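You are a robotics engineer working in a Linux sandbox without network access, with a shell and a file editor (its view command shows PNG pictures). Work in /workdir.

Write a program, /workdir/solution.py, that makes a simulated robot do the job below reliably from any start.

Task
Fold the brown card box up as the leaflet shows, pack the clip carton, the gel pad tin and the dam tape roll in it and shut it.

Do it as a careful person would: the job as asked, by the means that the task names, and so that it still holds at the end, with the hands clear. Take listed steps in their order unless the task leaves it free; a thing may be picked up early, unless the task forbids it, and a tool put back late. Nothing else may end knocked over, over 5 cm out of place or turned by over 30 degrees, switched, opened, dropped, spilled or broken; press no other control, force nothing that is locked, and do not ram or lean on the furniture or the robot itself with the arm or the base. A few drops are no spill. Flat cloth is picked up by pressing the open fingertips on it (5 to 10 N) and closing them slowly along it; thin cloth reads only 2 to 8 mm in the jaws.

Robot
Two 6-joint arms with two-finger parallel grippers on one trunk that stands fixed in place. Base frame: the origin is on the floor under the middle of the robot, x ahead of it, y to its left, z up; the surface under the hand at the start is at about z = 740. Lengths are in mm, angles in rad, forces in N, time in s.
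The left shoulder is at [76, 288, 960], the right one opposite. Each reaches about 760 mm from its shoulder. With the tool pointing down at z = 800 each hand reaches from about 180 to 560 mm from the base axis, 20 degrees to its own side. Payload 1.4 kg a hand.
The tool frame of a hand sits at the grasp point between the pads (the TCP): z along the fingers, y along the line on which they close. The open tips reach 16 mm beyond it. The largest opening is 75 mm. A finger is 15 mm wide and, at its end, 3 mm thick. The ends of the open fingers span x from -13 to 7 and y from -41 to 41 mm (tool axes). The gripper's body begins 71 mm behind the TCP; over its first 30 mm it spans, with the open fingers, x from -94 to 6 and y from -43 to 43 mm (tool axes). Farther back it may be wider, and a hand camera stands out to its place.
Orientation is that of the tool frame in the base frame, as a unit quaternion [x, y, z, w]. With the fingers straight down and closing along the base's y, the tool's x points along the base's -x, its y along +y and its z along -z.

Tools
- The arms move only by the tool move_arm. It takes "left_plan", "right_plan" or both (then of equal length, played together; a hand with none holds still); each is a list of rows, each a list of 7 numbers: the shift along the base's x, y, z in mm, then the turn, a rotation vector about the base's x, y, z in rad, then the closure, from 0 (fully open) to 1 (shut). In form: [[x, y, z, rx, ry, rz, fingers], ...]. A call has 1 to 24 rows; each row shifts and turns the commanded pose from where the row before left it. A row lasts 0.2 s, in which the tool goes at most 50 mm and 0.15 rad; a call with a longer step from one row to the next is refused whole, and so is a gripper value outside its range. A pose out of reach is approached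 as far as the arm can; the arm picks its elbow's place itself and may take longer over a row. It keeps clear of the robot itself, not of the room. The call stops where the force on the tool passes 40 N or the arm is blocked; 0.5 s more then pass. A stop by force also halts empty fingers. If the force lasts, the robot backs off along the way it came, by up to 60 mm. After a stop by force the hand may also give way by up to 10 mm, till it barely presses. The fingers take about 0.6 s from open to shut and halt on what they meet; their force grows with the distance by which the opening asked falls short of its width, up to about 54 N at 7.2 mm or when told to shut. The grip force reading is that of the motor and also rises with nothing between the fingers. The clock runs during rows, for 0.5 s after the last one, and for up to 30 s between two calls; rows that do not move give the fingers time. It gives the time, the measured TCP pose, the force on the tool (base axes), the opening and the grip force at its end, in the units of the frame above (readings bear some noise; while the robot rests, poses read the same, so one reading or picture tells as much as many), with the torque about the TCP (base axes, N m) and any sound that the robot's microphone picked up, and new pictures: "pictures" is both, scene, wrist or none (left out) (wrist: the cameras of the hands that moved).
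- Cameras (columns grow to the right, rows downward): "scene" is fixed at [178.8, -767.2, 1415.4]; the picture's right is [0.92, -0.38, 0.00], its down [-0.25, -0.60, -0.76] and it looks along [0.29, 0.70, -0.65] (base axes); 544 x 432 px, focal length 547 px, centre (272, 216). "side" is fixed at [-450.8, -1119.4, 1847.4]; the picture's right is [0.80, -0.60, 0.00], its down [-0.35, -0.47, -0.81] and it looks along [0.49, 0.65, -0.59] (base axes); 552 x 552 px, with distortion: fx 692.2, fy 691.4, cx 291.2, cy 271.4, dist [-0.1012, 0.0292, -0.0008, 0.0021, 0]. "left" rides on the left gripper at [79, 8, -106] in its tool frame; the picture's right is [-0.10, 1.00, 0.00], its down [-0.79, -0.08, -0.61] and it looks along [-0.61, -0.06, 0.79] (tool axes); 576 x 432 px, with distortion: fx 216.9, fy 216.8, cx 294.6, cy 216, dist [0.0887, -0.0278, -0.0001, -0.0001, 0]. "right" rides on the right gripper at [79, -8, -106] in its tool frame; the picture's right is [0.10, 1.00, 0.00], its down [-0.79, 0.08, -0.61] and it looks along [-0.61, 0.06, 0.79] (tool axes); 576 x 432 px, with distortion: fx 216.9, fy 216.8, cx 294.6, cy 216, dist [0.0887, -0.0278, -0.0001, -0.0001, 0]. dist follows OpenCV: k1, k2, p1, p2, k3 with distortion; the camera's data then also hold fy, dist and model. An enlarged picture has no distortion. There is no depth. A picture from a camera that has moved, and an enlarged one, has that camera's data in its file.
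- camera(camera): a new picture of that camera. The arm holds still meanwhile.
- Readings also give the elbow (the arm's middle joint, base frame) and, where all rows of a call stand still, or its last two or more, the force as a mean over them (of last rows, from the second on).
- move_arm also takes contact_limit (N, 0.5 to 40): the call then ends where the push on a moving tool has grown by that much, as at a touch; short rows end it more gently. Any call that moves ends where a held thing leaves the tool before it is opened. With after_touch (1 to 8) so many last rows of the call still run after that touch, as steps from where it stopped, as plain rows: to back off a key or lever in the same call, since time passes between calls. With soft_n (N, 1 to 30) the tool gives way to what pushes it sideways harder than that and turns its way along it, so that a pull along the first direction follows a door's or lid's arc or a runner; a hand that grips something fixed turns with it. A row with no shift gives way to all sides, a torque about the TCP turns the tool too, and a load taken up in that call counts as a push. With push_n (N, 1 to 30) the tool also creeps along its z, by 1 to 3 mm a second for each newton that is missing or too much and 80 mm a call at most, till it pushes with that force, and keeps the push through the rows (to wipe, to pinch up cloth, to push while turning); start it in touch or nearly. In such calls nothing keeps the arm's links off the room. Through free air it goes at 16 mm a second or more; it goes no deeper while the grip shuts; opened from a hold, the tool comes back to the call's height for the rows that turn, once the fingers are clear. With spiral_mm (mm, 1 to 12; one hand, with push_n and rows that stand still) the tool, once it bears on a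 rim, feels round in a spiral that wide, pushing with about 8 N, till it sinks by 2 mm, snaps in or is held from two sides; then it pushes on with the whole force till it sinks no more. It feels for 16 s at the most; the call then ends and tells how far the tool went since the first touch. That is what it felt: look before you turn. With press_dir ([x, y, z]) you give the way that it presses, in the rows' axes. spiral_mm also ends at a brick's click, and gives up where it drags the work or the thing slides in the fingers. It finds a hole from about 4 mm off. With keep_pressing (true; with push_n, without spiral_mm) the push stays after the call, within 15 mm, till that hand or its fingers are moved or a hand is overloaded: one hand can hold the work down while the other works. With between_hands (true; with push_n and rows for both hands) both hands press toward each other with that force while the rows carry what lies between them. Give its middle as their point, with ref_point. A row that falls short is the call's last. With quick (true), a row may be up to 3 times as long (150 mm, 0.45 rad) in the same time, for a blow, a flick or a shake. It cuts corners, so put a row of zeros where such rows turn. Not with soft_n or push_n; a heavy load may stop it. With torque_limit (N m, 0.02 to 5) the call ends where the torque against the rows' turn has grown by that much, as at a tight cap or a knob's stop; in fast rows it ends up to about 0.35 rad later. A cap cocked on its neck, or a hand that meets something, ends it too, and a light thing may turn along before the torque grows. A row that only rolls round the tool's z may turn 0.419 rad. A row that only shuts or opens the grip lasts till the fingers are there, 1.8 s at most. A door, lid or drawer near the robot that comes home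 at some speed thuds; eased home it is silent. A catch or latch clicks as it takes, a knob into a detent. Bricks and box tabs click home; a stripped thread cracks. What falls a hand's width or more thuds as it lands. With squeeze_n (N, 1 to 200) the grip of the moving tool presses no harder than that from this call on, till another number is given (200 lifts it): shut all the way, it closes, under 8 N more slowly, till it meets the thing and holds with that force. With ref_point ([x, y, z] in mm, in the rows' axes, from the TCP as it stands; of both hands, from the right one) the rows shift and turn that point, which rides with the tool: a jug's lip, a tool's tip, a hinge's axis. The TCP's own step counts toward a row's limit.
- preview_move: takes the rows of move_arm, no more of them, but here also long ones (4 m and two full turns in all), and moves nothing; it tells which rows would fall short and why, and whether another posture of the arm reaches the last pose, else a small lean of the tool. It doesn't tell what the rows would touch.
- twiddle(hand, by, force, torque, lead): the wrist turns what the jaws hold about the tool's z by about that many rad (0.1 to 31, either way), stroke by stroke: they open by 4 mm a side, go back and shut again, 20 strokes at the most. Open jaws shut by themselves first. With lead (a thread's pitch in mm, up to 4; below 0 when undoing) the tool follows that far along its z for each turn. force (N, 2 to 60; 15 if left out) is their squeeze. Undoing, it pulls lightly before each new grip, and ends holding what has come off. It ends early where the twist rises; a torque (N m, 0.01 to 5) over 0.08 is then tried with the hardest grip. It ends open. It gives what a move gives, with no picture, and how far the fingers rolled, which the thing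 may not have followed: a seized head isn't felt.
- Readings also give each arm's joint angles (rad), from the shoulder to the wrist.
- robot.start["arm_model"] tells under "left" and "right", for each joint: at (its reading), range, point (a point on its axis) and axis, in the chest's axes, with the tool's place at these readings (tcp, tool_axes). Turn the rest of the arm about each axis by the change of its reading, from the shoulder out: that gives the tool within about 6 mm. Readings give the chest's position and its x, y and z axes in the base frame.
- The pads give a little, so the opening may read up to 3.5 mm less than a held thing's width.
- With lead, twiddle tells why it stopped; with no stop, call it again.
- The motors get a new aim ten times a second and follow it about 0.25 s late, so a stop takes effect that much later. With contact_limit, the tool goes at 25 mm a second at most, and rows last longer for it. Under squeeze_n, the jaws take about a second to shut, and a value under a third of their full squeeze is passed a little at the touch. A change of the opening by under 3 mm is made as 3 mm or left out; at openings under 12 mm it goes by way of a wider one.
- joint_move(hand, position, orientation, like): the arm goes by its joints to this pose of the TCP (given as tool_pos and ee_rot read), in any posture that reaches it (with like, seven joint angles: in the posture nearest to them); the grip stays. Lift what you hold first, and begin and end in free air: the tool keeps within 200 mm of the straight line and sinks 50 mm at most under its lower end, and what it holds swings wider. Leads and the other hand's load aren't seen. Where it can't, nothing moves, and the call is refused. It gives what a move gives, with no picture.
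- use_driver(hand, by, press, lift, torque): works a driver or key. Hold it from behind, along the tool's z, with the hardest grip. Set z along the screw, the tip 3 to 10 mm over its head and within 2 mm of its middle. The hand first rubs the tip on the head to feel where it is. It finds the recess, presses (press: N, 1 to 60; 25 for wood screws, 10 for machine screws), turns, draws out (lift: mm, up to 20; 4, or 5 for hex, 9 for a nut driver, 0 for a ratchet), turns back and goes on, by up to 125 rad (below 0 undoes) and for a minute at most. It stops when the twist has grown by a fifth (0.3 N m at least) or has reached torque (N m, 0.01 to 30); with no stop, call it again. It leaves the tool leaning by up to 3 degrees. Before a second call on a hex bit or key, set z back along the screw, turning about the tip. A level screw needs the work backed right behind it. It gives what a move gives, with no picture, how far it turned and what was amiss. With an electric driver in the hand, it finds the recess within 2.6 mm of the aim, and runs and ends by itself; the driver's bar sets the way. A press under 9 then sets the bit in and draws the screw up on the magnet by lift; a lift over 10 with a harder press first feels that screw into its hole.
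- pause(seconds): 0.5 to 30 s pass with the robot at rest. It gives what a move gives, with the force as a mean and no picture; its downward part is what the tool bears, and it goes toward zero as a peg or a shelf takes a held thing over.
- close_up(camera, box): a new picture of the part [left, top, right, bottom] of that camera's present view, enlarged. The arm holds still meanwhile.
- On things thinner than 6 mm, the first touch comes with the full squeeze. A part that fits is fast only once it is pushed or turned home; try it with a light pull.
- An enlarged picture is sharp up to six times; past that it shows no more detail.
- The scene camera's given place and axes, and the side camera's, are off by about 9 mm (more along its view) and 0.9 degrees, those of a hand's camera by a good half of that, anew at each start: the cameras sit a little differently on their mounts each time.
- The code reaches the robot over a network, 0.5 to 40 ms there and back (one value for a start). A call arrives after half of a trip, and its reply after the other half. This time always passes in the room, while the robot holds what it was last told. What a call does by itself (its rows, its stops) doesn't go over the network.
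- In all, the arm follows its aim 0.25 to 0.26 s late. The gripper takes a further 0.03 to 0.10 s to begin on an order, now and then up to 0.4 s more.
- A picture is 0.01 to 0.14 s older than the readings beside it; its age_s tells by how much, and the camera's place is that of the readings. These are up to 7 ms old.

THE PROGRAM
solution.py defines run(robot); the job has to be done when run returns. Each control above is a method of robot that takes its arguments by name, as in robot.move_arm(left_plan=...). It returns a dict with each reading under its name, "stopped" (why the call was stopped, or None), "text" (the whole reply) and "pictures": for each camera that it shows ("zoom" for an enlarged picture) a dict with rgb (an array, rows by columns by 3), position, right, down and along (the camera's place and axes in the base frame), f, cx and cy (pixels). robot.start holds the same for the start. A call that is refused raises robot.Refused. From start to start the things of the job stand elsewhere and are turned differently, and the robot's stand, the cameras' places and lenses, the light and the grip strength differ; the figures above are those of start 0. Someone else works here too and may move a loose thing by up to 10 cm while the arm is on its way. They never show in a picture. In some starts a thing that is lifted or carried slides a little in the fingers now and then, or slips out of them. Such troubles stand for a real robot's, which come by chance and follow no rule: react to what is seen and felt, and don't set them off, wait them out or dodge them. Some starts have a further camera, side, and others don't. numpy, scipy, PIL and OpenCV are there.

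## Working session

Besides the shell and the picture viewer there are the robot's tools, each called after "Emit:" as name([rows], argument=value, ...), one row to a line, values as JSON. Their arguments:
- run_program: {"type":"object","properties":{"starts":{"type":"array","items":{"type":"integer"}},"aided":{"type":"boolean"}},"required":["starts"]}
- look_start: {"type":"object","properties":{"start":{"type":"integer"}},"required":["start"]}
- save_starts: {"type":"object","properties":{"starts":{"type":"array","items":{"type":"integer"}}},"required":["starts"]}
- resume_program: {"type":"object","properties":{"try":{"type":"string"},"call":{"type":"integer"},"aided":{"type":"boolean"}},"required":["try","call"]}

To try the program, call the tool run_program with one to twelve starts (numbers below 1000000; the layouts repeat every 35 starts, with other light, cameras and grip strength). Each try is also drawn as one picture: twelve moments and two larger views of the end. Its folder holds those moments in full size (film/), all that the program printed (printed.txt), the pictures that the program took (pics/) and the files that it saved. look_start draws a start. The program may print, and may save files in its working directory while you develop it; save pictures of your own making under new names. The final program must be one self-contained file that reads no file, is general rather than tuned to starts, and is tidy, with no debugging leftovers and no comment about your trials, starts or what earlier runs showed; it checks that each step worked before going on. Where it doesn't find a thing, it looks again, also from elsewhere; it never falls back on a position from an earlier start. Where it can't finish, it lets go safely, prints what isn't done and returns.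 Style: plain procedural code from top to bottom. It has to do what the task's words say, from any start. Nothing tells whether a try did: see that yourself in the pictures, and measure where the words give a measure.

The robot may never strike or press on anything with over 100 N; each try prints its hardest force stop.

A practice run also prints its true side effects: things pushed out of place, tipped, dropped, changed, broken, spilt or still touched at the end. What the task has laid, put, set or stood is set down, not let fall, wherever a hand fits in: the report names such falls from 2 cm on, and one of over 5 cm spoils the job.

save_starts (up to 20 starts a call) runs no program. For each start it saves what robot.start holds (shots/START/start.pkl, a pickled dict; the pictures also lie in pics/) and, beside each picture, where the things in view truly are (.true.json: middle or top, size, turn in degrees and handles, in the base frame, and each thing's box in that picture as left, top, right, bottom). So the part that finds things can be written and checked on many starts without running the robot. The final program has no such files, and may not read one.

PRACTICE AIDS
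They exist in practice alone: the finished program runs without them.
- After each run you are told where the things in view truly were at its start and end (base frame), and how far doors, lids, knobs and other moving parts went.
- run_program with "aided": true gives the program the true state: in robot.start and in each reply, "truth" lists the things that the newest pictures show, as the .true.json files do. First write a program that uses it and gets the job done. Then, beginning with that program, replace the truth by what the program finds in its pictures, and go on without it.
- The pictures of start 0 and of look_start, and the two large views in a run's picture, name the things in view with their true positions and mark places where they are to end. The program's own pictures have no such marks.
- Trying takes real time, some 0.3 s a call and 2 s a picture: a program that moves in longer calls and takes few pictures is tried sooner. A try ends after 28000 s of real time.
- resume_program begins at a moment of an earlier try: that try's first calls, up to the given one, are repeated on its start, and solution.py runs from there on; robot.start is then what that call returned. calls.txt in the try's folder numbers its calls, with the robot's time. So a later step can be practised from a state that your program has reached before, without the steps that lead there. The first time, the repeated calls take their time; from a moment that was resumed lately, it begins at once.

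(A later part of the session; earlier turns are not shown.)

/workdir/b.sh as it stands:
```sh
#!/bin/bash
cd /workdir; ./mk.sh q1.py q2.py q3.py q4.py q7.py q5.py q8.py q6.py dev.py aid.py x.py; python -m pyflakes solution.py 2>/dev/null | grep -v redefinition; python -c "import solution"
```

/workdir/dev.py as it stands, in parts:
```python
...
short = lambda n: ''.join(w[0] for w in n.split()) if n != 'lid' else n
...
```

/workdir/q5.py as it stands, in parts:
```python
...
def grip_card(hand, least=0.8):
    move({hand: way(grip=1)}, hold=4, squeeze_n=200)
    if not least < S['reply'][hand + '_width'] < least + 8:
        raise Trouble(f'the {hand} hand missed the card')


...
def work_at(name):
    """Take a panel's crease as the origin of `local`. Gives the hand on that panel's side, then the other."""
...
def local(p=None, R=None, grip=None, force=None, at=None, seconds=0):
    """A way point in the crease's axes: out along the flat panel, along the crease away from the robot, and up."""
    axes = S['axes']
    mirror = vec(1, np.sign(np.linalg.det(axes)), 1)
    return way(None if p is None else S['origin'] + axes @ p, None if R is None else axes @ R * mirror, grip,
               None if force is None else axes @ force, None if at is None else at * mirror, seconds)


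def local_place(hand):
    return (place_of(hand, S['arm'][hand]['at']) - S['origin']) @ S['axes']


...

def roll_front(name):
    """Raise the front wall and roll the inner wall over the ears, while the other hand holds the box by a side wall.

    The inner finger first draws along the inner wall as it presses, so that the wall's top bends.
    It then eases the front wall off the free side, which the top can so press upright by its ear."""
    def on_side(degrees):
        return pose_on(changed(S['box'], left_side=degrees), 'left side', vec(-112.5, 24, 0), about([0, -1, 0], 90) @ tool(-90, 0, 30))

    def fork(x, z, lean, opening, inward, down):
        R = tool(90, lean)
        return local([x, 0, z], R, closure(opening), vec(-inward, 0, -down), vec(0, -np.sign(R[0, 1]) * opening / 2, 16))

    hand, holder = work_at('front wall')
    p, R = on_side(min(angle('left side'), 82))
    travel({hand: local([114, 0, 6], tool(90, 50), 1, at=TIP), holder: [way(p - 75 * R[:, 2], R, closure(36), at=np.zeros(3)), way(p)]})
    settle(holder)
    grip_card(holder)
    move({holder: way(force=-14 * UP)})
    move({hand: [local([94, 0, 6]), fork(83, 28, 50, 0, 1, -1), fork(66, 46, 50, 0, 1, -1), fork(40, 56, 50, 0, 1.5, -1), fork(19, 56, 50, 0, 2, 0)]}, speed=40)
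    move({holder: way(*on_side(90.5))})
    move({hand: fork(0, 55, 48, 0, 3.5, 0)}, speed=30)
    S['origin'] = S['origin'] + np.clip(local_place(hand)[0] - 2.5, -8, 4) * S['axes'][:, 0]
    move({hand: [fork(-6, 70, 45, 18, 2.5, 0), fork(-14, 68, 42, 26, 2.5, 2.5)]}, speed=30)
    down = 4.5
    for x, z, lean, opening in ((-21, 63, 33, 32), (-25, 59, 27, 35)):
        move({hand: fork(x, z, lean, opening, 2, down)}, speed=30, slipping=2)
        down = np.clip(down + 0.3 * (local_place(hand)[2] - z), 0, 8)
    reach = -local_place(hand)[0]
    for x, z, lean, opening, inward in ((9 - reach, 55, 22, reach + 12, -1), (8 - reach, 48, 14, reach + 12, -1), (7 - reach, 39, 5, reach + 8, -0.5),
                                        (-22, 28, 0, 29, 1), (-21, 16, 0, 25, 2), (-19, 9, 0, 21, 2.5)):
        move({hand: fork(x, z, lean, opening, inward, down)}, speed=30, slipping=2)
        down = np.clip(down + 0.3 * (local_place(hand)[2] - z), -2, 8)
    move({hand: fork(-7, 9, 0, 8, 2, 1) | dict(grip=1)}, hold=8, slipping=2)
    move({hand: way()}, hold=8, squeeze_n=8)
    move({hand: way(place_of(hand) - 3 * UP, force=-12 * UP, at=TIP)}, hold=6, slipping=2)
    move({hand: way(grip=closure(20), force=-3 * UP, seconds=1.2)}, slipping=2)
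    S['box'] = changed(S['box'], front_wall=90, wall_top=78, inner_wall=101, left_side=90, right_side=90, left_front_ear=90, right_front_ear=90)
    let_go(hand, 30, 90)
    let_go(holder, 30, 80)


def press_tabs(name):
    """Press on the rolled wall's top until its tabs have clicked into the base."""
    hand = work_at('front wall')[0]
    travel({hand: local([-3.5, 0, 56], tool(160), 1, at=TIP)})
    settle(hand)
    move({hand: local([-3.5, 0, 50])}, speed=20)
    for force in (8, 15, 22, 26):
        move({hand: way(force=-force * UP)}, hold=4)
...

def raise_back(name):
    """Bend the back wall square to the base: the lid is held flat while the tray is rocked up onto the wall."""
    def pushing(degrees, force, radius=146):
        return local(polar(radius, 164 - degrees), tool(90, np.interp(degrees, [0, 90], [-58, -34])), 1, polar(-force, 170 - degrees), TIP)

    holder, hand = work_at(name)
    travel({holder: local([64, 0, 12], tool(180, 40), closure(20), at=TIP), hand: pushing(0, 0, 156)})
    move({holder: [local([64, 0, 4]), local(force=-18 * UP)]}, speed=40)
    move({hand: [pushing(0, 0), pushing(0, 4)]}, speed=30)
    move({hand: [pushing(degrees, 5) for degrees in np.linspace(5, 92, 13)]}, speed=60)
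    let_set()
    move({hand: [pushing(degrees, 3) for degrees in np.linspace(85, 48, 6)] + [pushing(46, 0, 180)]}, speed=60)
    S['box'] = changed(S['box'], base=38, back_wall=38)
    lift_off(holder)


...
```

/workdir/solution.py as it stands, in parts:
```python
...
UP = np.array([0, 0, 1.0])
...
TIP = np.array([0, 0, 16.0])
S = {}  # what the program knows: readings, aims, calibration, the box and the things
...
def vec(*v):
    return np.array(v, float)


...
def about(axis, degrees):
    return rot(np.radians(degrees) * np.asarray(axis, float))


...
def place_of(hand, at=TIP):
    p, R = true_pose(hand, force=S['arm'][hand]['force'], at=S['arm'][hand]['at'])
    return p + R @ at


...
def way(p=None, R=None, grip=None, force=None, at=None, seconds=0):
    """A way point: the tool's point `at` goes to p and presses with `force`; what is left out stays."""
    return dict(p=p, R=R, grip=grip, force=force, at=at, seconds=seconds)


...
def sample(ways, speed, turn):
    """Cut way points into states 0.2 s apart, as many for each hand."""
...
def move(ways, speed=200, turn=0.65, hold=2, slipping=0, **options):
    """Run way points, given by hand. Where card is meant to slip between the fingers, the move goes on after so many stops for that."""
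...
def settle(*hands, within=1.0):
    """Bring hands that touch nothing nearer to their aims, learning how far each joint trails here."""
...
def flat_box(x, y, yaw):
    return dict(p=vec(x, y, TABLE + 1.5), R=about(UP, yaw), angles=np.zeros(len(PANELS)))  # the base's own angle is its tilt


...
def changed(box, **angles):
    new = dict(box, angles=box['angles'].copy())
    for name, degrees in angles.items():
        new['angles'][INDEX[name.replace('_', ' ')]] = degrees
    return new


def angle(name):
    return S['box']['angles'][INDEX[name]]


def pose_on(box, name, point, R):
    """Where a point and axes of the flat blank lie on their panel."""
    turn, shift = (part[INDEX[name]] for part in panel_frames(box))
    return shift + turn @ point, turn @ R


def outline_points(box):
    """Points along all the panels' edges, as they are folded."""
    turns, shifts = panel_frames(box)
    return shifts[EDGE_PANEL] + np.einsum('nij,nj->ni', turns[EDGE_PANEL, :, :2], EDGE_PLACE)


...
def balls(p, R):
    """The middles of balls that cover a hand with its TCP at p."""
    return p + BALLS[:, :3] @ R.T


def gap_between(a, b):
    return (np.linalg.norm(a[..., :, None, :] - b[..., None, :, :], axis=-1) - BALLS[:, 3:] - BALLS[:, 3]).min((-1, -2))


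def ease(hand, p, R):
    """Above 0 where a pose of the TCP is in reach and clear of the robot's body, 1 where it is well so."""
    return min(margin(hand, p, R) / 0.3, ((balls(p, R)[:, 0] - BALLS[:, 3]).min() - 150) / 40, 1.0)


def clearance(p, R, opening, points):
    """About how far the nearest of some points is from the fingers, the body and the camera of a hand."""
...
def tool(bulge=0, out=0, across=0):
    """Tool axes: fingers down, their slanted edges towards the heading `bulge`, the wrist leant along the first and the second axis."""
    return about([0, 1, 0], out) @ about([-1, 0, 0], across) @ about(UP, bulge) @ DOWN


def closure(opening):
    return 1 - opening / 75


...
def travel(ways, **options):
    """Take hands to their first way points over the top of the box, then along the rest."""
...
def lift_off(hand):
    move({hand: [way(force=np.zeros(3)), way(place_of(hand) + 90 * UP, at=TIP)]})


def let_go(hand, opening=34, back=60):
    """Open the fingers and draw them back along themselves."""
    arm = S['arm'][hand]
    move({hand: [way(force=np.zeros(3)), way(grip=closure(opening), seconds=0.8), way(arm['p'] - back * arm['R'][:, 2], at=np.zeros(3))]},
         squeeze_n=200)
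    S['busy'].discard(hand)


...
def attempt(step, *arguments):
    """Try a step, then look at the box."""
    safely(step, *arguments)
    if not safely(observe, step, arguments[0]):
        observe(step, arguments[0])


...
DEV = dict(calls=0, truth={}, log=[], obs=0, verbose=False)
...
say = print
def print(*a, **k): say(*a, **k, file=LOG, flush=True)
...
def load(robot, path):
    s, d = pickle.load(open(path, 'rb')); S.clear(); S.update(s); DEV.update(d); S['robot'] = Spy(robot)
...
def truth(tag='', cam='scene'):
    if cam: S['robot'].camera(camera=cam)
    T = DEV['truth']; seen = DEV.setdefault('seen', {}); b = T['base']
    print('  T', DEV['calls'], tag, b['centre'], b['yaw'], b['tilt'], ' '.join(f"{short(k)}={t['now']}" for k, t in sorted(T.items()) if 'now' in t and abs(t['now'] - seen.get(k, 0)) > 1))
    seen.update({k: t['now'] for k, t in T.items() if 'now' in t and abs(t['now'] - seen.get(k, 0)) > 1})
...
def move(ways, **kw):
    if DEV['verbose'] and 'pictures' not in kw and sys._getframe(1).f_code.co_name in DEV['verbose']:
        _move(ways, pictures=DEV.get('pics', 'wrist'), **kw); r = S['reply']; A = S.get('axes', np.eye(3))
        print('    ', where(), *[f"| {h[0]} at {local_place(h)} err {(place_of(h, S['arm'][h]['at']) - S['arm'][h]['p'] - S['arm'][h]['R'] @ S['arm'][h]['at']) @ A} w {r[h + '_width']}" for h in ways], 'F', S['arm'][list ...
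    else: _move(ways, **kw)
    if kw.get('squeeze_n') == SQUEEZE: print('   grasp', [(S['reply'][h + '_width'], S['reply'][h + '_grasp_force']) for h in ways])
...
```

```bash
cd /workdir && grep "roll_front:" runs/070_start12/log.txt | cut -c1-200; echo; grep "roll_front:" runs/069_start12/log.txt | cut -c1-200; grep -B3 -A6 "roll_front" runs/073_start4/log.txt | cut -c1-200 | head -40
```

```text
     roll_front:1034 | l at [-93.9 -89.6  26.7] err [-0.9  0.6  1. ] w 1.9 F [  0.   0. -14.] gap 204  T 316  [345.0, 3.0, 742.0] -1.0 0 ls=82.1
     roll_front:1035 | r at [17.7  0.7 54.3] err [-1.3  0.7 -1.7] w 0.0 F [-2.  0.  0.] gap 114  T 317  [345.0, 4.0, 741.0] 0.0 0 fw=70.8 iw=20.0 wt=3.8
     roll_front:1036 | l at [-94.7 -85.7  26.3] err [-1.7  0.5  0.3] w 1.9 F [  0.   0. -14.] gap 106  T 318  [345.0, 4.0, 741.0] 0.0 0 ls=90.9
     roll_front:1037 | r at [-2.2 -0.3 55.4] err [-2.2 -0.3  0.4] w 0.0 F [-3.5 -0.   0. ] gap 90  T 319  [346.0, 4.0, 741.0] 0.0 0 fw=90.6 iw=18.9 rfe=91.3
     roll_front:1039 | r at [-11.1   0.7  64.8] err [ 2.9  0.7 -3.2] w 26.5 F [-2.5  0.  -2.5] gap 87  T 320  [347.0, 7.0, 741.0] 1.0 0 iw=32.0 lfe=99.8 rfe=95.5 wt=12.3
     roll_front:1042 | r at [-17.8   0.6  59.1] err [ 3.2  0.6 -3.9] w 31.9 F [-2.   0.  -4.5] gap 84  T 321  [347.0, 7.0, 741.0] 1.0 0 iw=36.1 lfe=108.9 rfe=99.8 wt=34.0
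     roll_front:1042 | r at [-21.8   0.7  58.3] err [ 3.2  0.7 -0.7] w 34.8 F [-2.   0.  -3.3] gap 82  T 322  [347.0, 7.0, 741.0] 1.0 0 wt=38.8
     roll_front:1047 | r at [-18.7   0.9  58.6] err [-5.9  0.9  3.6] w 35.1 F [ 1.  -0.  -3.1] gap 80  T 323  [347.0, 7.0, 741.0] 1.0 0 iw=34.9 lfe=97.4 rfe=93.4 wt=37.3
     roll_front:1047 | r at [-20.9   0.8  53.2] err [-7.1  0.8  5.2] w 35.1 F [ 1.  -0.  -4.2] gap 63  T 324  [347.0, 7.0, 741.0] 1.0 0 lfe=95.9 rfe=95.5 wt=51.9
     roll_front:1047 | r at [-20.2   0.5  37.3] err [-5.4  0.5 -1.7] w 29.4 F [ 0.5 -0.  -5.8] gap 39  T 325  [347.0, 7.0, 741.0] 1.0 0 fw=88.0 lfe=90.9 rfe=89.9 rs=89.9 wt=95.6
     roll_front:1047 | r at [-26.2   1.   25.4] err [-4.2  1.  -2.6] w 27.5 F [-1.   0.  -5.2] gap 19  T 326  [347.0, 7.0, 741.0] 1.0 0 iw=44.9 wt=97.3
   STOP 327 roll_front:1047 stopped in row 4 (right hand): the held thing left the tool; the commanded pose is now the measured one []
     roll_front:1047 | r at [-23.5   0.3  16. ] err [-2.5  0.3  0. ] w 24.0 F [-2.   0.  -4.5] gap 19  T 328  [347.0, 7.0, 741.0] 1.0 0 iw=58.8
     roll_front:1047 | r at [-21.   -0.2  14.9] err [-2.  -0.2  5.9] w 21.9 F [-2.5  0.  -4.5] gap 19  T 329  [347.0, 7.0, 741.0] 1.0 0 fw=89.1 iw=61.8
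     roll_front:1049 | r at [-9.3  0.6 16. ] err [-2.3  0.6  7. ] w 8.6 F [-2.  0. -1.] gap 26  T 330  [347.0, 8.0, 741.0] 1.0 0 iw=108.4 lfe=89.6 rs=88.4 wt=71.8
     roll_front:1050 | r at [-9.3  0.6 16. ] err [-2.3  0.6  7. ] w 8.6 F [-2.  0. -1.] gap 26  T 331  [347.0, 8.0, 742.0] 1.0 0 
     roll_front:1051 | r at [-9.1 -0.6 14.4] err [-2.1 -0.6 12.4] w 8.6 F [ -2.   0. -12.] gap 27  T 332  [347.0, 8.0, 742.0] 1.0 0 

     roll_front:1032 | l at [-92.7 -89.   27.8] err [0.3 1.2 2. ] w 1.9 F [  0.   0. -14.] gap 204  T 316  [348.0, 3.0, 741.0] 0.0 0 ls=81.8
     roll_front:1033 | r at [18.1 -2.  54.3] err [-0.9 -2.  -1.7] w 0.0 F [-2.  0.  0.] gap 112  T 317  [348.0, 4.0, 741.0] 0.0 0 fw=70.6 iw=20.0 wt=3.8
     roll_front:1034 | l at [-94.7 -83.9  27.2] err [-1.7  2.3  1.2] w 1.9 F [  0.   0. -14.] gap 104  T 318  [348.0, 4.0, 741.0] 0.0 0 ls=90.2
     roll_front:1035 | r at [-3.7  2.  58.9] err [-3.7  2.   3.9] w 0.0 F [-3.5 -0.   0. ] gap 89  T 319  [348.0, 4.0, 741.0] 0.0 0 fw=90.7 rfe=91.6 wt=5.3
     roll_front:1037 | r at [-10.7   2.1  64.8] err [ 3.3  2.1 -3.2] w 25.4 F [-2.5  0.  -2.5] gap 86  T 320  [349.0, 5.0, 741.0] 1.0 0 iw=35.1 lfe=105.4 rfe=98.3 wt=14.5
     roll_front:1040 | r at [-17.    1.9  58.9] err [ 4.   1.9 -4.1] w 31.6 F [-2.   0.  -4.5] gap 84  T 321  [349.0, 6.0, 741.0] 1.0 0 iw=36.3 lfe=109.5 rfe=100.1 wt=36.8
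     roll_front:1040 | r at [-24.8   1.9  59.1] err [0.2 1.9 0.1] w 34.6 F [-2.   0.  -3.3] gap 78  T 322  [349.0, 6.0, 741.0] 1.0 0 iw=35.1 wt=41.8
     roll_front:1045 | r at [-23.9   2.1  57.8] err [-5.1  2.1  2.8] w 37.8 F [ 0.7  0.  -3.3] gap 73  T 323  [349.0, 6.0, 741.0] 1.0 0 lfe=99.3 rfe=94.2
     roll_front:1045 | r at [-25.2   1.8  50.5] err [-6.4  1.8  2.5] w 37.8 F [ 0.7  0.  -4.1] gap 56  T 324  [349.0, 6.0, 741.0] 1.0 0 iw=37.5 lfe=96.8 rfe=96.5 wt=57.2
     roll_front:1045 | r at [-25.8   1.4  37.7] err [-7.   1.4 -1.3] w 31.9 F [ 0.   0.  -4.9] gap 32  T 325  [349.0, 5.0, 741.0] 1.0 0 lfe=91.8 rfe=93.8 rs=88.5 wt=82.8
     roll_front:1045 | r at [-25.6   1.6  27.8] err [-3.6  1.6 -0.2] w 29.4 F [-1.   0.  -4.5] gap 17  T 326  [349.0, 5.0, 741.0] 1.0 0 rfe=92.6 rs=90.5 wt=97.5
     roll_front:1045 | r at [-20.2   0.8  18.8] err [-0.2  0.8  1.8] w 22.7 F [-2.   0.  -4.4] gap 18  T 327  [349.0, 5.0, 741.0] 1.0 0 iw=56.9
     roll_front:1045 | r at [-15.7   1.1  18.1] err [-0.7  1.1  8.1] w 20.5 F [-3.   0.  -4.9] gap 20  T 328  [349.0, 5.0, 741.0] 1.0 0 iw=64.6 rfe=91.3 wt=93.5
     roll_front:1047 | r at [-5.8  1.7 19.2] err [ 1.2  1.7 10.2] w 8.4 F [-2.  0. -1.] gap 27  T 329  [349.0, 6.0, 741.0] 1.0 0 iw=110.5 lfe=89.6 rfe=89.6 rs=88.4 wt=69.6
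     roll_front:1048 | r at [-5.8  1.8 18.9] err [1.2 1.8 9.9] w 9.2 F [-2.  0. -1.] gap 27  T 330  [349.0, 6.0, 741.0] 1.0 0 iw=107.6 wt=72.6
   SOUND 331 roll_front:1049 heard: click, click
     roll_front:1049 | r at [-5.1  2.1  0.1] err [ 1.9  2.1 -1.9] w 9.2 F [ -2.   0. -12.] gap 30  T 331  [349.0, 6.0, 741.0] 1.0 0 iw=97.1 wt=83.4
  seen #20 0.87 414 -2 0.9  | err 0.3 2.0 0.7 
> 256 pry_up inner wall t 733
  seen #21 0.85 414 -5 0.9 iw=15 | err 0.7 -0.0 0.6 
> 269 roll_front front wall t 767
   STOP 288 roll_front:1238 stopped in row 3 (right hand): the held thing left the tool; the commanded pose is now the measured one []
   STOP 293 roll_front:1243 stopped in row 4 (right hand): the force on the tool passed its limit at 40 N (the readings are from after the stop); the commanded pose is now the measured one []
Drawing back: a move was cut short (stopped in row 4 (right hand): the force on the tool passed its limit at 40 N (the readings are from after the stop); the commanded pose is now the measured one)
  seen #22 0.86 416 9 1.7 fw=50 wt=33 iw=72 | err 1.2 2.1 0.8 wt:33(41) iw:72(65) rs:83(87) ls:81(87) lbe:90(81)
> 300 roll_front front wall t 830
  seen #23 0.85 418 11 2.6  | err 1.0 1.6 0.5 wt:33(42) iw:72(65) lbe:90(81)
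> 329 roll_front front wall t 889
  seen #24 0.84 422 13 2.7  | err 1.0 1.8 0.7 wt:33(42) iw:72(65) lbe:90(81)
> 358 roll_front front wall t 949
  seen #25 0.86 429 13 3.6  | err 0.7 2.0 0.8 wt:33(42) iw:72(65) lbe:90(81)
GAVE UP the front wall is not folded
```

```bash
cd /workdir && cp q5.py old/q5_074.py && python - <<'E'
s=open('q5.py').read()
a=s.index('def roll_front'); b=s.index('def raise_back')
new='''def fork(x, z, lean, opening, inward, down):
    """The way point of a hand astride the front wall, by its inner fingertip."""
    R = tool(90, lean)
    return local([x, 0, z], R, closure(opening), vec(-inward, 0, -down), vec(0, -np.sign(R[0, 1]) * opening / 2, 16))


def press_along(hand, forks, down):
    """Take a hand through some forks, with the downward force that keeps it at their height. Gives that force."""
    for x, z, *rest in forks:
        move({hand: fork(x, z, *rest, down)}, speed=30, slipping=2)
        down = np.clip(down + 0.3 * (local_place(hand)[2] - z), -2, 8)
    return down


def press_home(hand):
    """Press harder and harder on the rolled wall's top, until its tabs have clicked into the base."""
    for force in (8, 15, 22, 26):
        move({hand: way(force=-force * UP)}, hold=4)
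        if S['clicks'] >= 2 and force > 20:
            S['locked'], S['box'] = True, changed(S['box'], front_wall=90, wall_top=90, inner_wall=90)
            break


def roll_front(name):
    """Raise the front wall and roll the inner wall over the ears, while the other hand holds the box by a side wall.

    The inner finger draws along the inner wall as it presses, so that the wall's top bends. It then eases the front wall
    off the free side, which the top can so press upright by its ear. A wall that is bent over already is raised by the outer
    finger. At last the jaws hold both walls together, and the other hand presses the tabs into their slots."""
    def on_side(degrees):
        return pose_on(changed(S['box'], left_side=degrees), 'left side', vec(-112.5, 24, 0), about([0, -1, 0], 90) @ tool(-90, 0, 30))

    hand, holder = work_at('front wall')
    bent = angle('wall top') + angle('inner wall') > 60
    if bent:
        first, *rest, upright = [fork(25, 80, 55, 56, 0, 0), fork(3, 65, 55, 56, 1.5, -1), fork(-10, 66, 48, 48, 2.5, -1), fork(-18, 64, 42, 43, 3, -0.5),
                                 fork(-30, 59.5, 33, 36, 4, 0)]
    else:
        first, *rest, upright = [fork(114, 6, 50, 0, 0, 0), fork(94, 6, 50, 0, 0, 0), fork(83, 28, 50, 0, 1, -1), fork(66, 46, 50, 0, 1, -1),
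                                 fork(40, 56, 50, 0, 1.5, -1), fork(19, 56, 50, 0, 2, 0), fork(0, 55, 48, 0, 3.5, 0)]
    p, R = on_side(min(angle('left side'), 82))
    travel({hand: first, holder: [way(p - 75 * R[:, 2], R, closure(36), at=np.zeros(3)), way(p)]})
    settle(holder)
    grip_card(holder)
    move({holder: way(force=-14 * UP)})
    move({hand: rest}, speed=40)
    move({holder: way(*on_side(90.5))})
    move({hand: upright}, speed=30)
    S['origin'] = S['origin'] + np.clip((place_of(hand, upright['at']) - upright['p']) @ S['axes'][:, 0] - 2, -6, 4) * S['axes'][:, 0]
    if bent:
        down = press_along(hand, [(-27, 48, 20, 32, 3), (-24, 38, 8, 29, 2)], 3)
    else:
        move({hand: [fork(-6, 70, 45, 18, 2.5, 0), fork(-14, 68, 42, 26, 2.5, 2.5)]}, speed=30)
        down = press_along(hand, [(-21, 63, 33, 32, 2), (-25, 59, 27, 35, 2)], 4.5)
        x = local_place(hand)[0]
        down = press_along(hand, [(x + 9, 55, 22, 12 - x, -1), (x + 8, 48, 14, 12 - x, -1), (x + 7, 39, 5, 8 - x, -0.5)], down)
    press_along(hand, [(-22, 28, 0, 29, 1), (-21, 16, 0, 25, 2), (-19, 9, 0, 21, 2.5)], down)
    move({hand: fork(-7, 9, 0, 8, 2, 3) | dict(grip=1)}, hold=8, slipping=2)
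    move({hand: way()}, hold=8, squeeze_n=8)
    S['box'] = changed(S['box'], front_wall=90, wall_top=78, inner_wall=101, left_side=90, right_side=90, left_front_ear=90, right_front_ear=90)
    move({holder: [way(force=np.zeros(3)), way(grip=closure(30), seconds=0.8), way(p - 80 * R[:, 2])]})
    travel({holder: [local([-50, -45, 85], tool(90, -68), 1, at=TIP), local([-1, -45, 66])]})
    settle(holder)
    move({holder: local([-1, -45, 54])}, speed=20)
    press_home(holder)
    move({holder: [way(force=np.zeros(3)), local([-10, -45, 70]), local([-70, -45, 100])]})
    let_go(hand, 30, 90)


def press_tabs(name):
    hand = work_at('front wall')[0]
    travel({hand: local([-3.5, 0, 56], tool(160), 1, at=TIP)})
    settle(hand)
    move({hand: local([-3.5, 0, 50])}, speed=20)
    press_home(hand)
    lift_off(hand)


'''
open('q5.py','w').write(s[:a]+new+s[b:])
E
cat > x.py <<'E'
def run(robot):
    pass
E
./b.sh; cat > t.py <<'E'
from solution import *
import pickle
s,d=pickle.load(open('runs/074_start12/ck_259.pkl','rb')); S.update(s)
for x,y in ((345,0),(365,0),(365,18),(365,-18),(430,0),(445,-18)):
  for yaw in (-6,6):
    S['box']=dict(flat_box(x,y,yaw),angles=S['box']['angles']); hand,holder=work_at('front wall')
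    def pose(w): return w['p']-w['R']@w['at'],w['R']
    r=pose(fork(-7,11,0,8,2,1)); out=[]
    for al in (-45,-35):
      for w in (local([-50,al,85],tool(90,-68),1,at=TIP),local([-1,al,66],tool(90,-68),1,at=TIP),local([-1,al,52],tool(90,-68),1,at=TIP)):
        l=pose(w); pts=outline_points(S['box']); pts=pts[(pts[:,2]>760)&(pts[:,1]>y-50)]
        out.append((round(ease(holder,*l),2),round(gap_between(balls(*l),balls(*r))),round(clearance(*l,0,pts))))
    print(x,y,yaw,out,round(ease(hand,*pose(fork(25,80,55,56,0,0))),2))
E
python t.py
```

```text
345 0 -6 [(1.0, 35, 18), (1.0, 7, 19), (1.0, 10, 6), (1.0, 30, 18), (1.0, 2, 19), (1.0, 4, 6)] 1.0
345 0 6 [(np.float64(0.83), 35, 18), (np.float64(0.95), 7, 19), (np.float64(0.95), 10, 6), (1.0, 30, 18), (1.0, 2, 19), (1.0, 4, 6)] 1.0
365 0 -6 [(1.0, 35, 18), (1.0, 7, 19), (1.0, 10, 6), (1.0, 30, 18), (1.0, 2, 19), (1.0, 4, 6)] 1.0
365 0 6 [(1.0, 35, 18), (1.0, 7, 19), (1.0, 10, 6), (1.0, 30, 18), (1.0, 2, 19), (1.0, 4, 6)] 1.0
365 18 -6 [(1.0, 35, 18), (1.0, 7, 19), (1.0, 10, 6), (1.0, 30, 18), (1.0, 2, 19), (1.0, 4, 6)] 1.0
365 18 6 [(1.0, 35, 18), (1.0, 7, 19), (1.0, 10, 6), (1.0, 30, 18), (1.0, 2, 19), (1.0, 4, 6)] 1.0
365 -18 -6 [(1.0, 35, 18), (1.0, 7, 19), (1.0, 10, 6), (1.0, 30, 18), (1.0, 2, 19), (1.0, 4, 6)] 1.0
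365 -18 6 [(1.0, 35, 18), (1.0, 7, 19), (1.0, 10, 6), (1.0, 30, 18), (1.0, 2, 19), (1.0, 4, 6)] 1.0
430 0 -6 [(1.0, 35, 18), (1.0, 7, 19), (1.0, 10, 6), (1.0, 30, 18), (1.0, 2, 19), (1.0, 4, 6)] 1.0
430 0 6 [(1.0, 35, 18), (1.0, 7, 19), (1.0, 10, 6), (1.0, 30, 18), (1.0, 2, 19), (1.0, 4, 6)] 1.0
445 -18 -6 [(1.0, 35, 18), (1.0, 7, 19), (1.0, 10, 6), (1.0, 30, 18), (1.0, 2, 19), (1.0, 4, 6)] 1.0
445 -18 6 [(1.0, 35, 18), (1.0, 7, 19), (1.0, 10, 6), (1.0, 30, 18), (1.0, 2, 19), (1.0, 4, 6)] 1.0
```

```bash
cd /workdir && sed -i 's/local(\[-50, -45, 85\]/local([-60, -50, 90]/; s/local(\[-1, -45, 66\])/local([-1, -50, 66])/; s/local(\[-1, -45, 54\])/local([-1, -50, 54])/; s/local(\[-10, -45, 70\]), local(\[-70, -45, 100\])/local([-10, -50, 70]), local([-70, -50, 100])/' q5.py && ./b.sh && cat > t.py <<'E'
import solution
from solution import *
import pickle
s,d=pickle.load(open('runs/074_start12/ck_259.pkl','rb')); S.update(s)
hand,holder=work_at('front wall')
def pose(w): return w['p']-w['R']@w['at'],w['R']
r=pose(fork(-7,11,0,8,2,1))
p,R=pose_on(changed(S['box'], left_side=82), 'left side', vec(-112.5, 24, 0), about([0, -1, 0], 90) @ tool(-90, 0, 30))
print(R.round(2))
S['arm'][holder].update(p=p-80*R[:,2],R=R,at=np.zeros(3))
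S['box'] = changed(S['box'], front_wall=90, wall_top=78, inner_wall=101)
def mv(ways,**k):
    for st in sample(ways,200,.65)[holder]: print(((st['p']+st['R']@TIP-S['origin'])@S['axes']).round(),round(gap_between(balls(st['p'],st['R']),balls(*r))),round(ease(holder,st['p'],st['R']),2),round(clearance(st['p'],st['R'],0,outline_points(S['box']))))
solution.move=mv
travel({holder: [local([-60, -50, 90], tool(90, -68), 1, at=TIP), local([-1, -50, 66])]})
E
python t.py
cat > x.py <<'E'
def run(robot):
    load(robot,'/workdir/runs/074_start12/ck_259.pkl'); DEV['verbose']=['press_along','roll_front','press_home']; DEV['pics']='none'
    attempt(roll_front,'front wall'); truth(); say('locked',S['locked'],S['clicks'])
E
./b.sh
```

```text
[[ 0.1  1.   0.1]
 [ 0.9 -0.  -0.5]
 [-0.5  0.1 -0.9]]
[-125.  -98.   85.] 78 0.8 27
[-121.  -95.   86.] 76 1.0 24
[-117.  -92.   86.] 75 1.0 25
[-113.  -89.   86.] 74 1.0 24
[-109.  -86.   87.] 74 1.0 25
[-105.  -83.   87.] 74 1.0 24
[-101.  -80.   87.] 73 1.0 25
[-97. -77.  87.] 69 1.0 25
[-92. -74.  88.] 66 1.0 26
[-88. -71.  88.] 62 1.0 28
[-84. -68.  88.] 59 1.0 28
[-80. -65.  89.] 56 1.0 30
[-76. -62.  89.] 54 1.0 31
[-72. -59.  89.] 51 1.0 32
[-68. -56.  89.] 48 1.0 33
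[-64. -53.  90.] 46 1.0 29
[-60. -50.  90.] 44 1.0 21
[-60. -50.  90.] 44 1.0 21
[-30. -50.  78.] 24 1.0 19
[ -1. -50.  66.] 10 1.0 14
```

Emit:
resume_program(try="074_start12", call=259, aided=true)

```text
start 12: the program ran to its end; ended at 826 s after 40 calls; force stops 0; side effects: none; picture: runs/075_start12/film.png
truly, at the start (base frame, mm): brown card box middle [316.0, -39.0, 741.0], turned -86.0 degrees; clip carton middle [433.0, -305.0, 750.0], turned 31.0 degrees; brown card box inside top [318.0, -39.0, 743.0], turned -86.0 degrees; gel pad tin middle [323.0, -341.0, 749.0], turned -97.0 degrees; dam tape roll middle [405.0, 160.0, 749.0], turned -166.0 degrees; brown card box left side middle [308.0, 72.0, 741.0], turned to 0.0 degrees (shut 90.0, open 0.0); brown card box left front ear middle [214.0, 65.0, 741.0], turned to -0.0 degrees (shut 90.0, open 0.0); brown card box front wall middle [223.0, -46.0, 741.0], turned to -0.0 degrees (shut 90.0, open 0.0); brown card box wall top middle [195.0, -48.0, 741.0], turned to -0.0 degrees (shut 90.0, open 0.0); brown card box inner wall middle [168.0, -50.0, 741.0], turned to -0.0 degrees (shut 90.0, open 0.0); brown card box left back ear middle [401.0, 78.0, 741.0], turned to 0.0 degrees (shut 90.0, open 0.0); brown card box back wall middle [410.0, -33.0, 741.0], turned to -0.0 degrees (shut 90.0, open 0.0); brown card box right side middle [324.0, -150.0, 741.0], turned to 0.0 degrees (shut 90.0, open 0.0); brown card box right front ear middle [229.0, -157.0, 741.0], turned to -0.0 degrees (shut 90.0, open 0.0); brown card box left lid wing middle [494.0, 74.0, 741.0], turned to 0.0 degrees (shut 90.0, open 0.0); brown card box right back ear middle [417.0, -143.0, 741.0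], turned to 0.0 degrees (shut 90.0, open 0.0)
truly, at the end (base frame, mm): brown card box middle [361.0, -9.0, 742.0], turned 0.0 degrees; clip carton middle [400.0, -411.0, 750.0], turned 31.0 degrees; brown card box inside top [361.0, -7.0, 743.0], turned 0.0 degrees; gel pad tin middle [296.0, -412.0, 749.0], turned -97.0 degrees; dam tape roll middle [398.0, 353.0, 749.0], turned -167.0 degrees; brown card box wall top middle [361.0, -108.0, 784.0], turned to 38.9 degrees (shut 90.0, open 0.0); brown card box inner wall middle [361.0, -84.0, 793.0], turned to 75.7 degrees (shut 90.0, open 0.0); brown card box lid flap middle [361.0, 258.0, 742.0], turned to 0.2 degrees (shut 90.0, open 0.0); brown card box front wall middle [361.0, -93.0, 761.0], turned to 52.2 degrees (shut 90.0, open 0.0); brown card box left front ear middle [302.0, -75.0, 768.0], turned to 88.0 degrees (shut 90.0, open 0.0); brown card box right front ear middle [420.0, -77.0, 768.0], turned to 85.3 degrees (shut 90.0, open 0.0); brown card box lid middle [361.0, 174.0, 741.0], turned to 0.2 degrees (shut 90.0, open 0.0); brown card box left lid wing middle [261.0, 177.0, 742.0], turned to 0.2 degrees (shut 90.0, open 0.0); brown card box left side middle [273.0, -9.0, 766.0], turned to 85.8 degrees (shut 90.0, open 0.0); brown card box right lid wing middle [461.0, 177.0, 742.0], turned to 0.4 degrees (shut 90.0, open 0.0); brown card box right side middle [449.0, -9.0, 766.0], turned to 86.6 degrees (shut 90.0, open 0.0)
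truly, parts that move: brown card box left side turns from 90 (shut) to 0 (open) degrees: 0 at the start, 0 to 143.8 on the way, 85.8 at the end; brown card box left front ear turns from 90 (shut) to 0 (open) degrees: -0 at the start, -21.4 to 153.1 on the way, 88 at the end; brown card box front wall turns from 90 (shut) to 0 (open) degrees: -0 at the start, -2.5 to 90.6 on the way, 52.2 at the end; brown card box wall top turns from 90 (shut) to 0 (open) degrees: -0 at the start, -0.8 to 73.9 on the way, 38.9 at the end; brown card box inner wall turns from 90 (shut) to 0 (open) degrees: -0 at the start, -0 to 129.2 on the way, 75.7 at the end; brown card box left back ear turns from 90 (shut) to 0 (open) degrees: 0 at the start, -21.3 to 153 on the way, 89.9 at the end; brown card box back wall turns from 90 (shut) to 0 (open) degrees: -0 at the start, -0.8 to 0.9 on the way, 0.5 at the end; brown card box right side turns from 90 (shut) to 0 (open) degrees: 0 at the start, 0 to 145.1 on the way, 86.6 at the end
locked False 0
```

```bash
cd /workdir && cut -c1-190 runs/075_start12/log.txt
```

```text
> 259 roll_front front wall t 743
     roll_front:1252 | l at [-93.8 -86.8  24.8] err [-0.8  3.3 -1. ] w 1.9 F [  0.   0. -14.] gap 203  T 267  [361.0, 0.0, 741.0] 0.0 0 iw=27.7 ls=81.8 rfe=85.1 rs=86.3
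     roll_front:1253 | r at [19.3 -1.1 59.1] err [ 0.3 -1.1  3.1] w 0.0 F [-2. -0.  0.] gap 110  T 268  [362.0, 1.0, 741.0] 0.0 0 fw=69.3 iw=34.6 rfe=86.8 wt=5.7
     roll_front:1254 | l at [-94.  -83.6  25.2] err [-1.   2.7 -0.8] w 1.9 F [  0.   0. -14.] gap 104  T 269  [362.0, 1.0, 741.0] 0.0 0 ls=90.0
     roll_front:1255 | r at [-2.6 -2.4 60.8] err [-2.6 -2.4  5.8] w 0.0 F [-3.5  0.   0. ] gap 85  T 270  [362.0, 1.0, 741.0] 0.0 0 fw=90.5 iw=32.5 rfe=90.2
     roll_front:1260 | r at [-14.3  -1.3  69.8] err [-0.3 -1.3  1.8] w 25.9 F [-2.5  0.  -2.5] gap 80  T 271  [362.0, 1.0, 741.0] 1.0 0 iw=43.9 wt=9.0
     press_along:1217 | r at [-20.4  -1.2  62.5] err [ 0.6 -1.2 -0.5] w 32.1 F [-2.  -0.  -4.5] gap 79  T 272  [362.0, 1.0, 741.0] 1.0 0 iw=59.1 wt=14.7
     press_along:1217 | r at [-23.   -1.1  58.5] err [ 2.  -1.1 -0.5] w 35.1 F [-2.  -0.  -4.4] gap 78  T 273  [362.0, 1.0, 741.0] 1.0 0 iw=67.3 wt=16.3
     press_along:1217 | r at [-15.2  -0.2  57.1] err [-1.2 -0.2  2.1] w 35.4 F [ 1.   0.  -4.2] gap 80  T 274  [362.0, 1.0, 741.0] 1.0 0 fw=84.4 iw=77.4 rfe=88.8 wt=14.9
     press_along:1217 | r at [-12.4  -0.8  46.9] err [ 2.7 -0.8 -1.1] w 35.1 F [ 1.   0.  -4.8] gap 64  T 275  [362.0, 1.0, 741.0] 1.0 0 fw=81.9 iw=103.6
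     press_along:1217 | r at [-17.3  -0.1  38.3] err [-1.3 -0.1 -0.7] w 32.4 F [ 0.5  0.  -4.5] gap 38  T 276  [362.0, 1.0, 741.0] 1.0 0 fw=87.3 iw=115.6 wt=13.5
     press_along:1217 | r at [-22.4   0.3  27. ] err [-0.4  0.3 -1. ] w 28.9 F [-1.  -0.  -4.3] gap 19  T 277  [362.0, 1.0, 741.0] 0.0 0 fw=90.3 iw=126.9 wt=11.9
   STOP 278 press_along:1217 stopped in row 5 (right hand): the held thing left the tool; the commanded pose is now the measured one []
   STOP 279 press_along:1217 stopped in row 5 (right hand): the held thing left the tool; the commanded pose is now the measured one []
     press_along:1217 | r at [-19.5  -0.9  23.1] err [ 1.5 -0.9  7.1] w 24.6 F [-2. -0. -4.] gap 19  T 280  [362.0, 1.0, 741.0] 0.0 0 iw=129.2 rfe=90.0 wt=18.5
     press_along:1217 | r at [-15.9  -1.   17.2] err [ 3.1 -1.   8.2] w 21.3 F [-2.5  0.  -6.1] gap 20  T 281  [362.0, 1.0, 741.0] 0.0 0 iw=127.5 wt=30.2
     roll_front:1265 | r at [-3.1 -0.3 14. ] err [ 3.9 -0.3  5. ] w 8.4 F [-2. -0. -3.] gap 27  T 282  [362.0, 1.0, 741.0] 0.0 0 iw=122.1 rs=87.6 wt=57.2
     roll_front:1266 | r at [-3.1 -0.3 13.8] err [ 3.9 -0.3  4.8] w 8.9 F [-2. -0. -3.] gap 27  T 283  [362.0, 1.0, 741.0] 0.0 0 iw=120.0 wt=59.4
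     roll_front:1268 | l at [-129.9 -102.    95.5] err [-1.5 -2.2  1.2] w 30.0 F [0. 0. 0.] gap 74  T 284  [362.0, 5.0, 742.0] 1.0 0 
     roll_front:1271 | l at [ -0.1 -49.7  55.6] err [0.9 0.3 1.6] w 0.0 F [0. 0. 0.] gap 11  T 290  [362.0, 6.0, 742.0] 0.0 0 
     press_home:1225 | l at [ -0.7 -49.4  55.1] err [0.3 0.6 1.1] w 0.0 F [ 0.  0. -8.] gap 12  T 291  [362.0, 6.0, 742.0] 0.0 0 
     press_home:1225 | l at [ -0.3 -49.9  54.8] err [0.7 0.1 0.8] w 0.0 F [  0.   0. -15.] gap 13  T 292  [362.0, 6.0, 742.0] 0.0 1 iw=118.6 wt=60.9
     press_home:1225 | l at [ -0.5 -50.9  53.7] err [ 0.5 -0.9 -0.3] w 0.0 F [  0.   0. -22.] gap 14  T 293  [362.0, 6.0, 742.0] 1.0 1 iw=115.7 wt=64.0
     press_home:1225 | l at [ -2.2 -54.1  48. ] err [-1.2 -4.1 -6. ] w 0.0 F [  0.   0. -26.] gap 18  T 294  [362.0, 6.0, 743.0] 1.0 1 iw=106.3 wt=73.9
     roll_front:1273 | l at [-71.1 -49.3  97.3] err [-1.1  0.7 -2.7] w 0.0 F [0. 0. 0.] gap 52  T 295  [362.0, 6.0, 742.0] 1.0 0 
  seen #22 0.86 364 -7 -0.1 fw=50 wt=52 iw=62 rs=88 rfe=90 lfe=90 | err 1.2 1.2 -0.1 wt:52(39) iw:62(76) rfe:90(85)
  T 299  [361.0, -9.0, 742.0] 0.0 0 fw=52.2 iw=75.7 lfe=88.0 ls=85.8 rfe=85.3 wt=38.9
```

```bash
cd /workdir && sed -n '289,296p' runs/073_start4/calls.txt | cut -c1-420; sed -n '281,286p;291,296p' runs/075_start12/calls.txt | cut -c1-300
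```

```text
289 806.0 s move_arm
290 808.3 s move_arm
291 810.6 s move_arm
292 812.7 s move_arm
293 814.0 s move_arm
294 816.9 s move_arm
295 817.6 s joint_move
296 821.9 s move_arm
281 783.1 s move_arm
282 785.4 s move_arm
283 787.8 s move_arm
284 790.9 s move_arm
285 795.7 s move_arm
286 796.8 s move_arm
291 803.4 s move_arm
292 805.1 s move_arm
293 806.9 s move_arm
294 808.4 s move_arm
295 810.9 s move_arm
296 818.5 s move_arm
```

```bash
cd /workdir && python - <<'E'
s=open('q5.py').read()
a=s.index('def press_along'); b=s.index('def raise_back')
new='''def press_along(hand, forks, gain):
    """Take a hand through some forks, adding to their inward and downward forces as it falls short."""
    extra = np.zeros(2)
    for x, z, lean, opening, *push in forks:
        move({hand: fork(x, z, lean, opening, *(push + extra))}, speed=30, slipping=2)
        extra = np.clip(extra + np.multiply(gain, local_place(hand)[::2] - [x, z]), -5, 4)


def roll_front(name):
    """Raise the front wall and roll the inner wall over the ears, while the other hand holds the box by a side wall.

    The inner finger draws along the inner wall as it presses, so that the wall's top bends first. It then eases the front wall
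    off the free side, which the top can so press upright by its ear. A wall that is bent over already is raised by the outer
    finger. At last the jaws close on both walls and stroke the inner one down into its slots."""
    def on_side(degrees, box=S['box']):
        return pose_on(changed(box, left_side=degrees), 'left side', vec(-112.5, 24, 0), about([0, -1, 0], 90) @ tool(-90, 0, 30))

    hand, holder = work_at('front wall')
    side, bent = min(angle('left side'), 82), angle('wall top') + angle('inner wall') > 60
    p, R = on_side(side)
    travel({hand: fork(25, 80, 55, 56, 0, 0) if bent else fork(116, 6, 50, 0, 0, 0),
            holder: [way(p - 75 * R[:, 2], R, closure(36), at=np.zeros(3)), way(p)]})
    settle(holder)
    grip_card(holder)
    if bent:
        path = [fork(3, 65, 55, 56, 1.5, -1), fork(-10, 66, 48, 48, 2.5, -1), fork(-18, 64, 42, 43, 3, -0.5), fork(-30, 59.5, 33, 36, 4, 0)]
    else:
        move({holder: way(*on_side(side, changed(dict(S['box'], p=S['box']['p'] + 14 * UP), base=6)), force=UP)}, speed=60)
        move({hand: fork(94, 6, 50, 0, 0, 0)}, speed=60)
        path = [fork(83, 28, 50, 0, 1, -1), fork(66, 46, 50, 0, 1, -1), fork(40, 56, 50, 0, 1.5, -1), fork(19, 56, 50, 0, 2, 0), fork(0, 55, 48, 0, 3.5, 0)]
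    move({holder: [way(p, R), way(force=-14 * UP)]}, speed=40)
    move({hand: path[:-1]}, speed=40)
    move({holder: way(*on_side(90.5))})
    move({hand: path[-1]}, speed=30)
    S['origin'] = S['origin'] + np.clip((place_of(hand, path[-1]['at']) - path[-1]['p']) @ S['axes'][:, 0] - 2, -6, 4) * S['axes'][:, 0]
    if bent:
        forks = [(-27, 48, 20, 32, 3, 3), (-24, 38, 8, 29, 2, 4)]
    else:
        press_along(hand, [(-5, 72, 45, 18, 3.5, -1), (-12, 71, 43, 24, 4.5, 2), (-19, 65, 35, 31, 3.5, 3.5), (-25, 59, 27, 35, 2.5, 4)], (0.3, 0.3))
        x = local_place(hand)[0]
        forks = [(x + 9, 55, 22, 12 - x, -1, 3.5), (x + 8, 48, 14, 12 - x, -1, 3.5), (x + 7, 39, 5, 8 - x, -0.5, 3.5)]
    press_along(hand, forks + [(-22, 28, 0, 29, 1, 3.5), (-21, 18, 0, 25, 2, 3.5), (-19, 16, 0, 21, 2.5, 3)], (0, 0.3))
    move({hand: fork(-7, 16, 0, 8, 2, 1) | dict(grip=1)}, hold=8, slipping=2)
    move({hand: way()}, hold=8, squeeze_n=8)
    for force in (10, 16, 22, 26):
        move({hand: local(local_place(hand) * [1, 0, 0] + 6 * UP, force=-force * UP)}, speed=30, hold=4, slipping=2)
        if local_place(hand)[2] < 6:
            break
    S['box'] = changed(S['box'], front_wall=90, wall_top=78, inner_wall=101, left_side=90, right_side=90, left_front_ear=90, right_front_ear=90)
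    let_go(hand, 30, 90)
    let_go(holder, 30, 80)


def press_tabs(name):
    """Press on the rolled wall's top until its tabs have clicked into the base."""
    hand = work_at('front wall')[0]
    travel({hand: local([-3.5, 0, 56], tool(160), 1, at=TIP)})
    settle(hand)
    move({hand: local([-3.5, 0, 50])}, speed=20)
    for force in (8, 15, 22, 26):
        move({hand: way(force=-force * UP)}, hold=4)
        if S['clicks'] >= 2 and force > 20:
            S['locked'], S['box'] = True, changed(S['box'], front_wall=90, wall_top=90, inner_wall=90)
            break
    lift_off(hand)


'''
open('q5.py','w').write(s[:a]+new+s[b:])
E
cat > x.py <<'E'
def run(robot):
    load(robot,'/workdir/runs/074_start12/ck_236.pkl'); DEV['verbose']=['press_along','roll_front','press_tabs']; DEV['pics']='none'
    attempt(roll_front,'front wall'); truth(); say('locked',S['locked'],S['clicks'])
    if angle('front wall')>80: attempt(press_tabs,'wall top'); truth()
E
./b.sh
```

```text
(no output)
```

Emit:
resume_program(try="074_start12", call=236, aided=true)

```text
start 12: the program ran to its end; ended at 766 s after 44 calls; force stops 0; side effects: none; picture: runs/076_start12/film.png
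truly, at the start (base frame, mm): brown card box middle [316.0, -39.0, 741.0], turned -86.0 degrees; clip carton middle [433.0, -305.0, 750.0], turned 31.0 degrees; brown card box inside top [318.0, -39.0, 743.0], turned -86.0 degrees; gel pad tin middle [323.0, -341.0, 749.0], turned -97.0 degrees; dam tape roll middle [405.0, 160.0, 749.0], turned -166.0 degrees; brown card box left side middle [308.0, 72.0, 741.0], turned to 0.0 degrees (shut 90.0, open 0.0); brown card box left front ear middle [214.0, 65.0, 741.0], turned to -0.0 degrees (shut 90.0, open 0.0); brown card box front wall middle [223.0, -46.0, 741.0], turned to -0.0 degrees (shut 90.0, open 0.0); brown card box wall top middle [195.0, -48.0, 741.0], turned to -0.0 degrees (shut 90.0, open 0.0); brown card box inner wall middle [168.0, -50.0, 741.0], turned to -0.0 degrees (shut 90.0, open 0.0); brown card box left back ear middle [401.0, 78.0, 741.0], turned to 0.0 degrees (shut 90.0, open 0.0); brown card box back wall middle [410.0, -33.0, 741.0], turned to -0.0 degrees (shut 90.0, open 0.0); brown card box right side middle [324.0, -150.0, 741.0], turned to 0.0 degrees (shut 90.0, open 0.0); brown card box right front ear middle [229.0, -157.0, 741.0], turned to -0.0 degrees (shut 90.0, open 0.0); brown card box left lid wing middle [494.0, 74.0, 741.0], turned to 0.0 degrees (shut 90.0, open 0.0); brown card box right back ear middle [417.0, -143.0, 741.0], turned to 0.0 degrees (shut 90.0, open 0.0)
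truly, at the end (base frame, mm): brown card box middle [362.0, 1.0, 742.0], turned 1.0 degrees; clip carton middle [400.0, -411.0, 750.0], turned 31.0 degrees; brown card box inside top [362.0, 3.0, 743.0], turned 1.0 degrees; gel pad tin middle [296.0, -412.0, 749.0], turned -97.0 degrees; dam tape roll middle [398.0, 353.0, 749.0], turned -167.0 degrees; brown card box lid flap middle [356.0, 267.0, 742.0], turned to 0.2 degrees (shut 90.0, open 0.0); brown card box wall top middle [364.0, -65.0, 791.0], turned to 90.1 degrees (shut 90.0, open 0.0); brown card box left front ear middle [307.0, -66.0, 766.0], turned to 89.6 degrees (shut 90.0, open 0.0); brown card box front wall middle [364.0, -68.0, 766.0], turned to 89.4 degrees (shut 90.0, open 0.0); brown card box inner wall middle [364.0, -61.0, 766.0], turned to 89.1 degrees (shut 90.0, open 0.0); brown card box lid middle [358.0, 183.0, 742.0], turned to -0.1 degrees (shut 90.0, open 0.0); brown card box left lid wing middle [258.0, 184.0, 742.0], turned to 0.3 degrees (shut 90.0, open 0.0); brown card box right front ear middle [422.0, -64.0, 766.0], turned to 89.6 degrees (shut 90.0, open 0.0); brown card box right lid wing middle [458.0, 189.0, 742.0], turned to 0.4 degrees (shut 90.0, open 0.0); brown card box left side middle [276.0, -1.0, 766.0], turned to 90.2 degrees (shut 90.0, open 0.0); brown card box back wall middle [360.0, 95.0, 742.0], turned to -0.0 degrees (shut 90.0, open 0.0)
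truly, parts that move: brown card box left side turns from 90 (shut) to 0 (open) degrees: 0 at the start, 0 to 143.8 on the way, 90.2 at the end; brown card box left front ear turns from 90 (shut) to 0 (open) degrees: -0 at the start, -21.4 to 153.1 on the way, 89.6 at the end; brown card box front wall turns from 90 (shut) to 0 (open) degrees: -0 at the start, -2.5 to 90.9 on the way, 89.4 at the end; brown card box wall top turns from 90 (shut) to 0 (open) degrees: -0 at the start, -0.5 to 98.3 on the way, 90.1 at the end; brown card box inner wall turns from 90 (shut) to 0 (open) degrees: -0 at the start, -0 to 109.3 on the way, 89.1 at the end; brown card box left back ear turns from 90 (shut) to 0 (open) degrees: 0 at the start, -21.3 to 153 on the way, 90.4 at the end; brown card box back wall turns from 90 (shut) to 0 (open) degrees: -0 at the start, -0.7 to 2 on the way, -0 at the end; brown card box right side turns from 90 (shut) to 0 (open) degrees: 0 at the start, 0 to 145.1 on the way, 89.2 at the end
locked False 2
```

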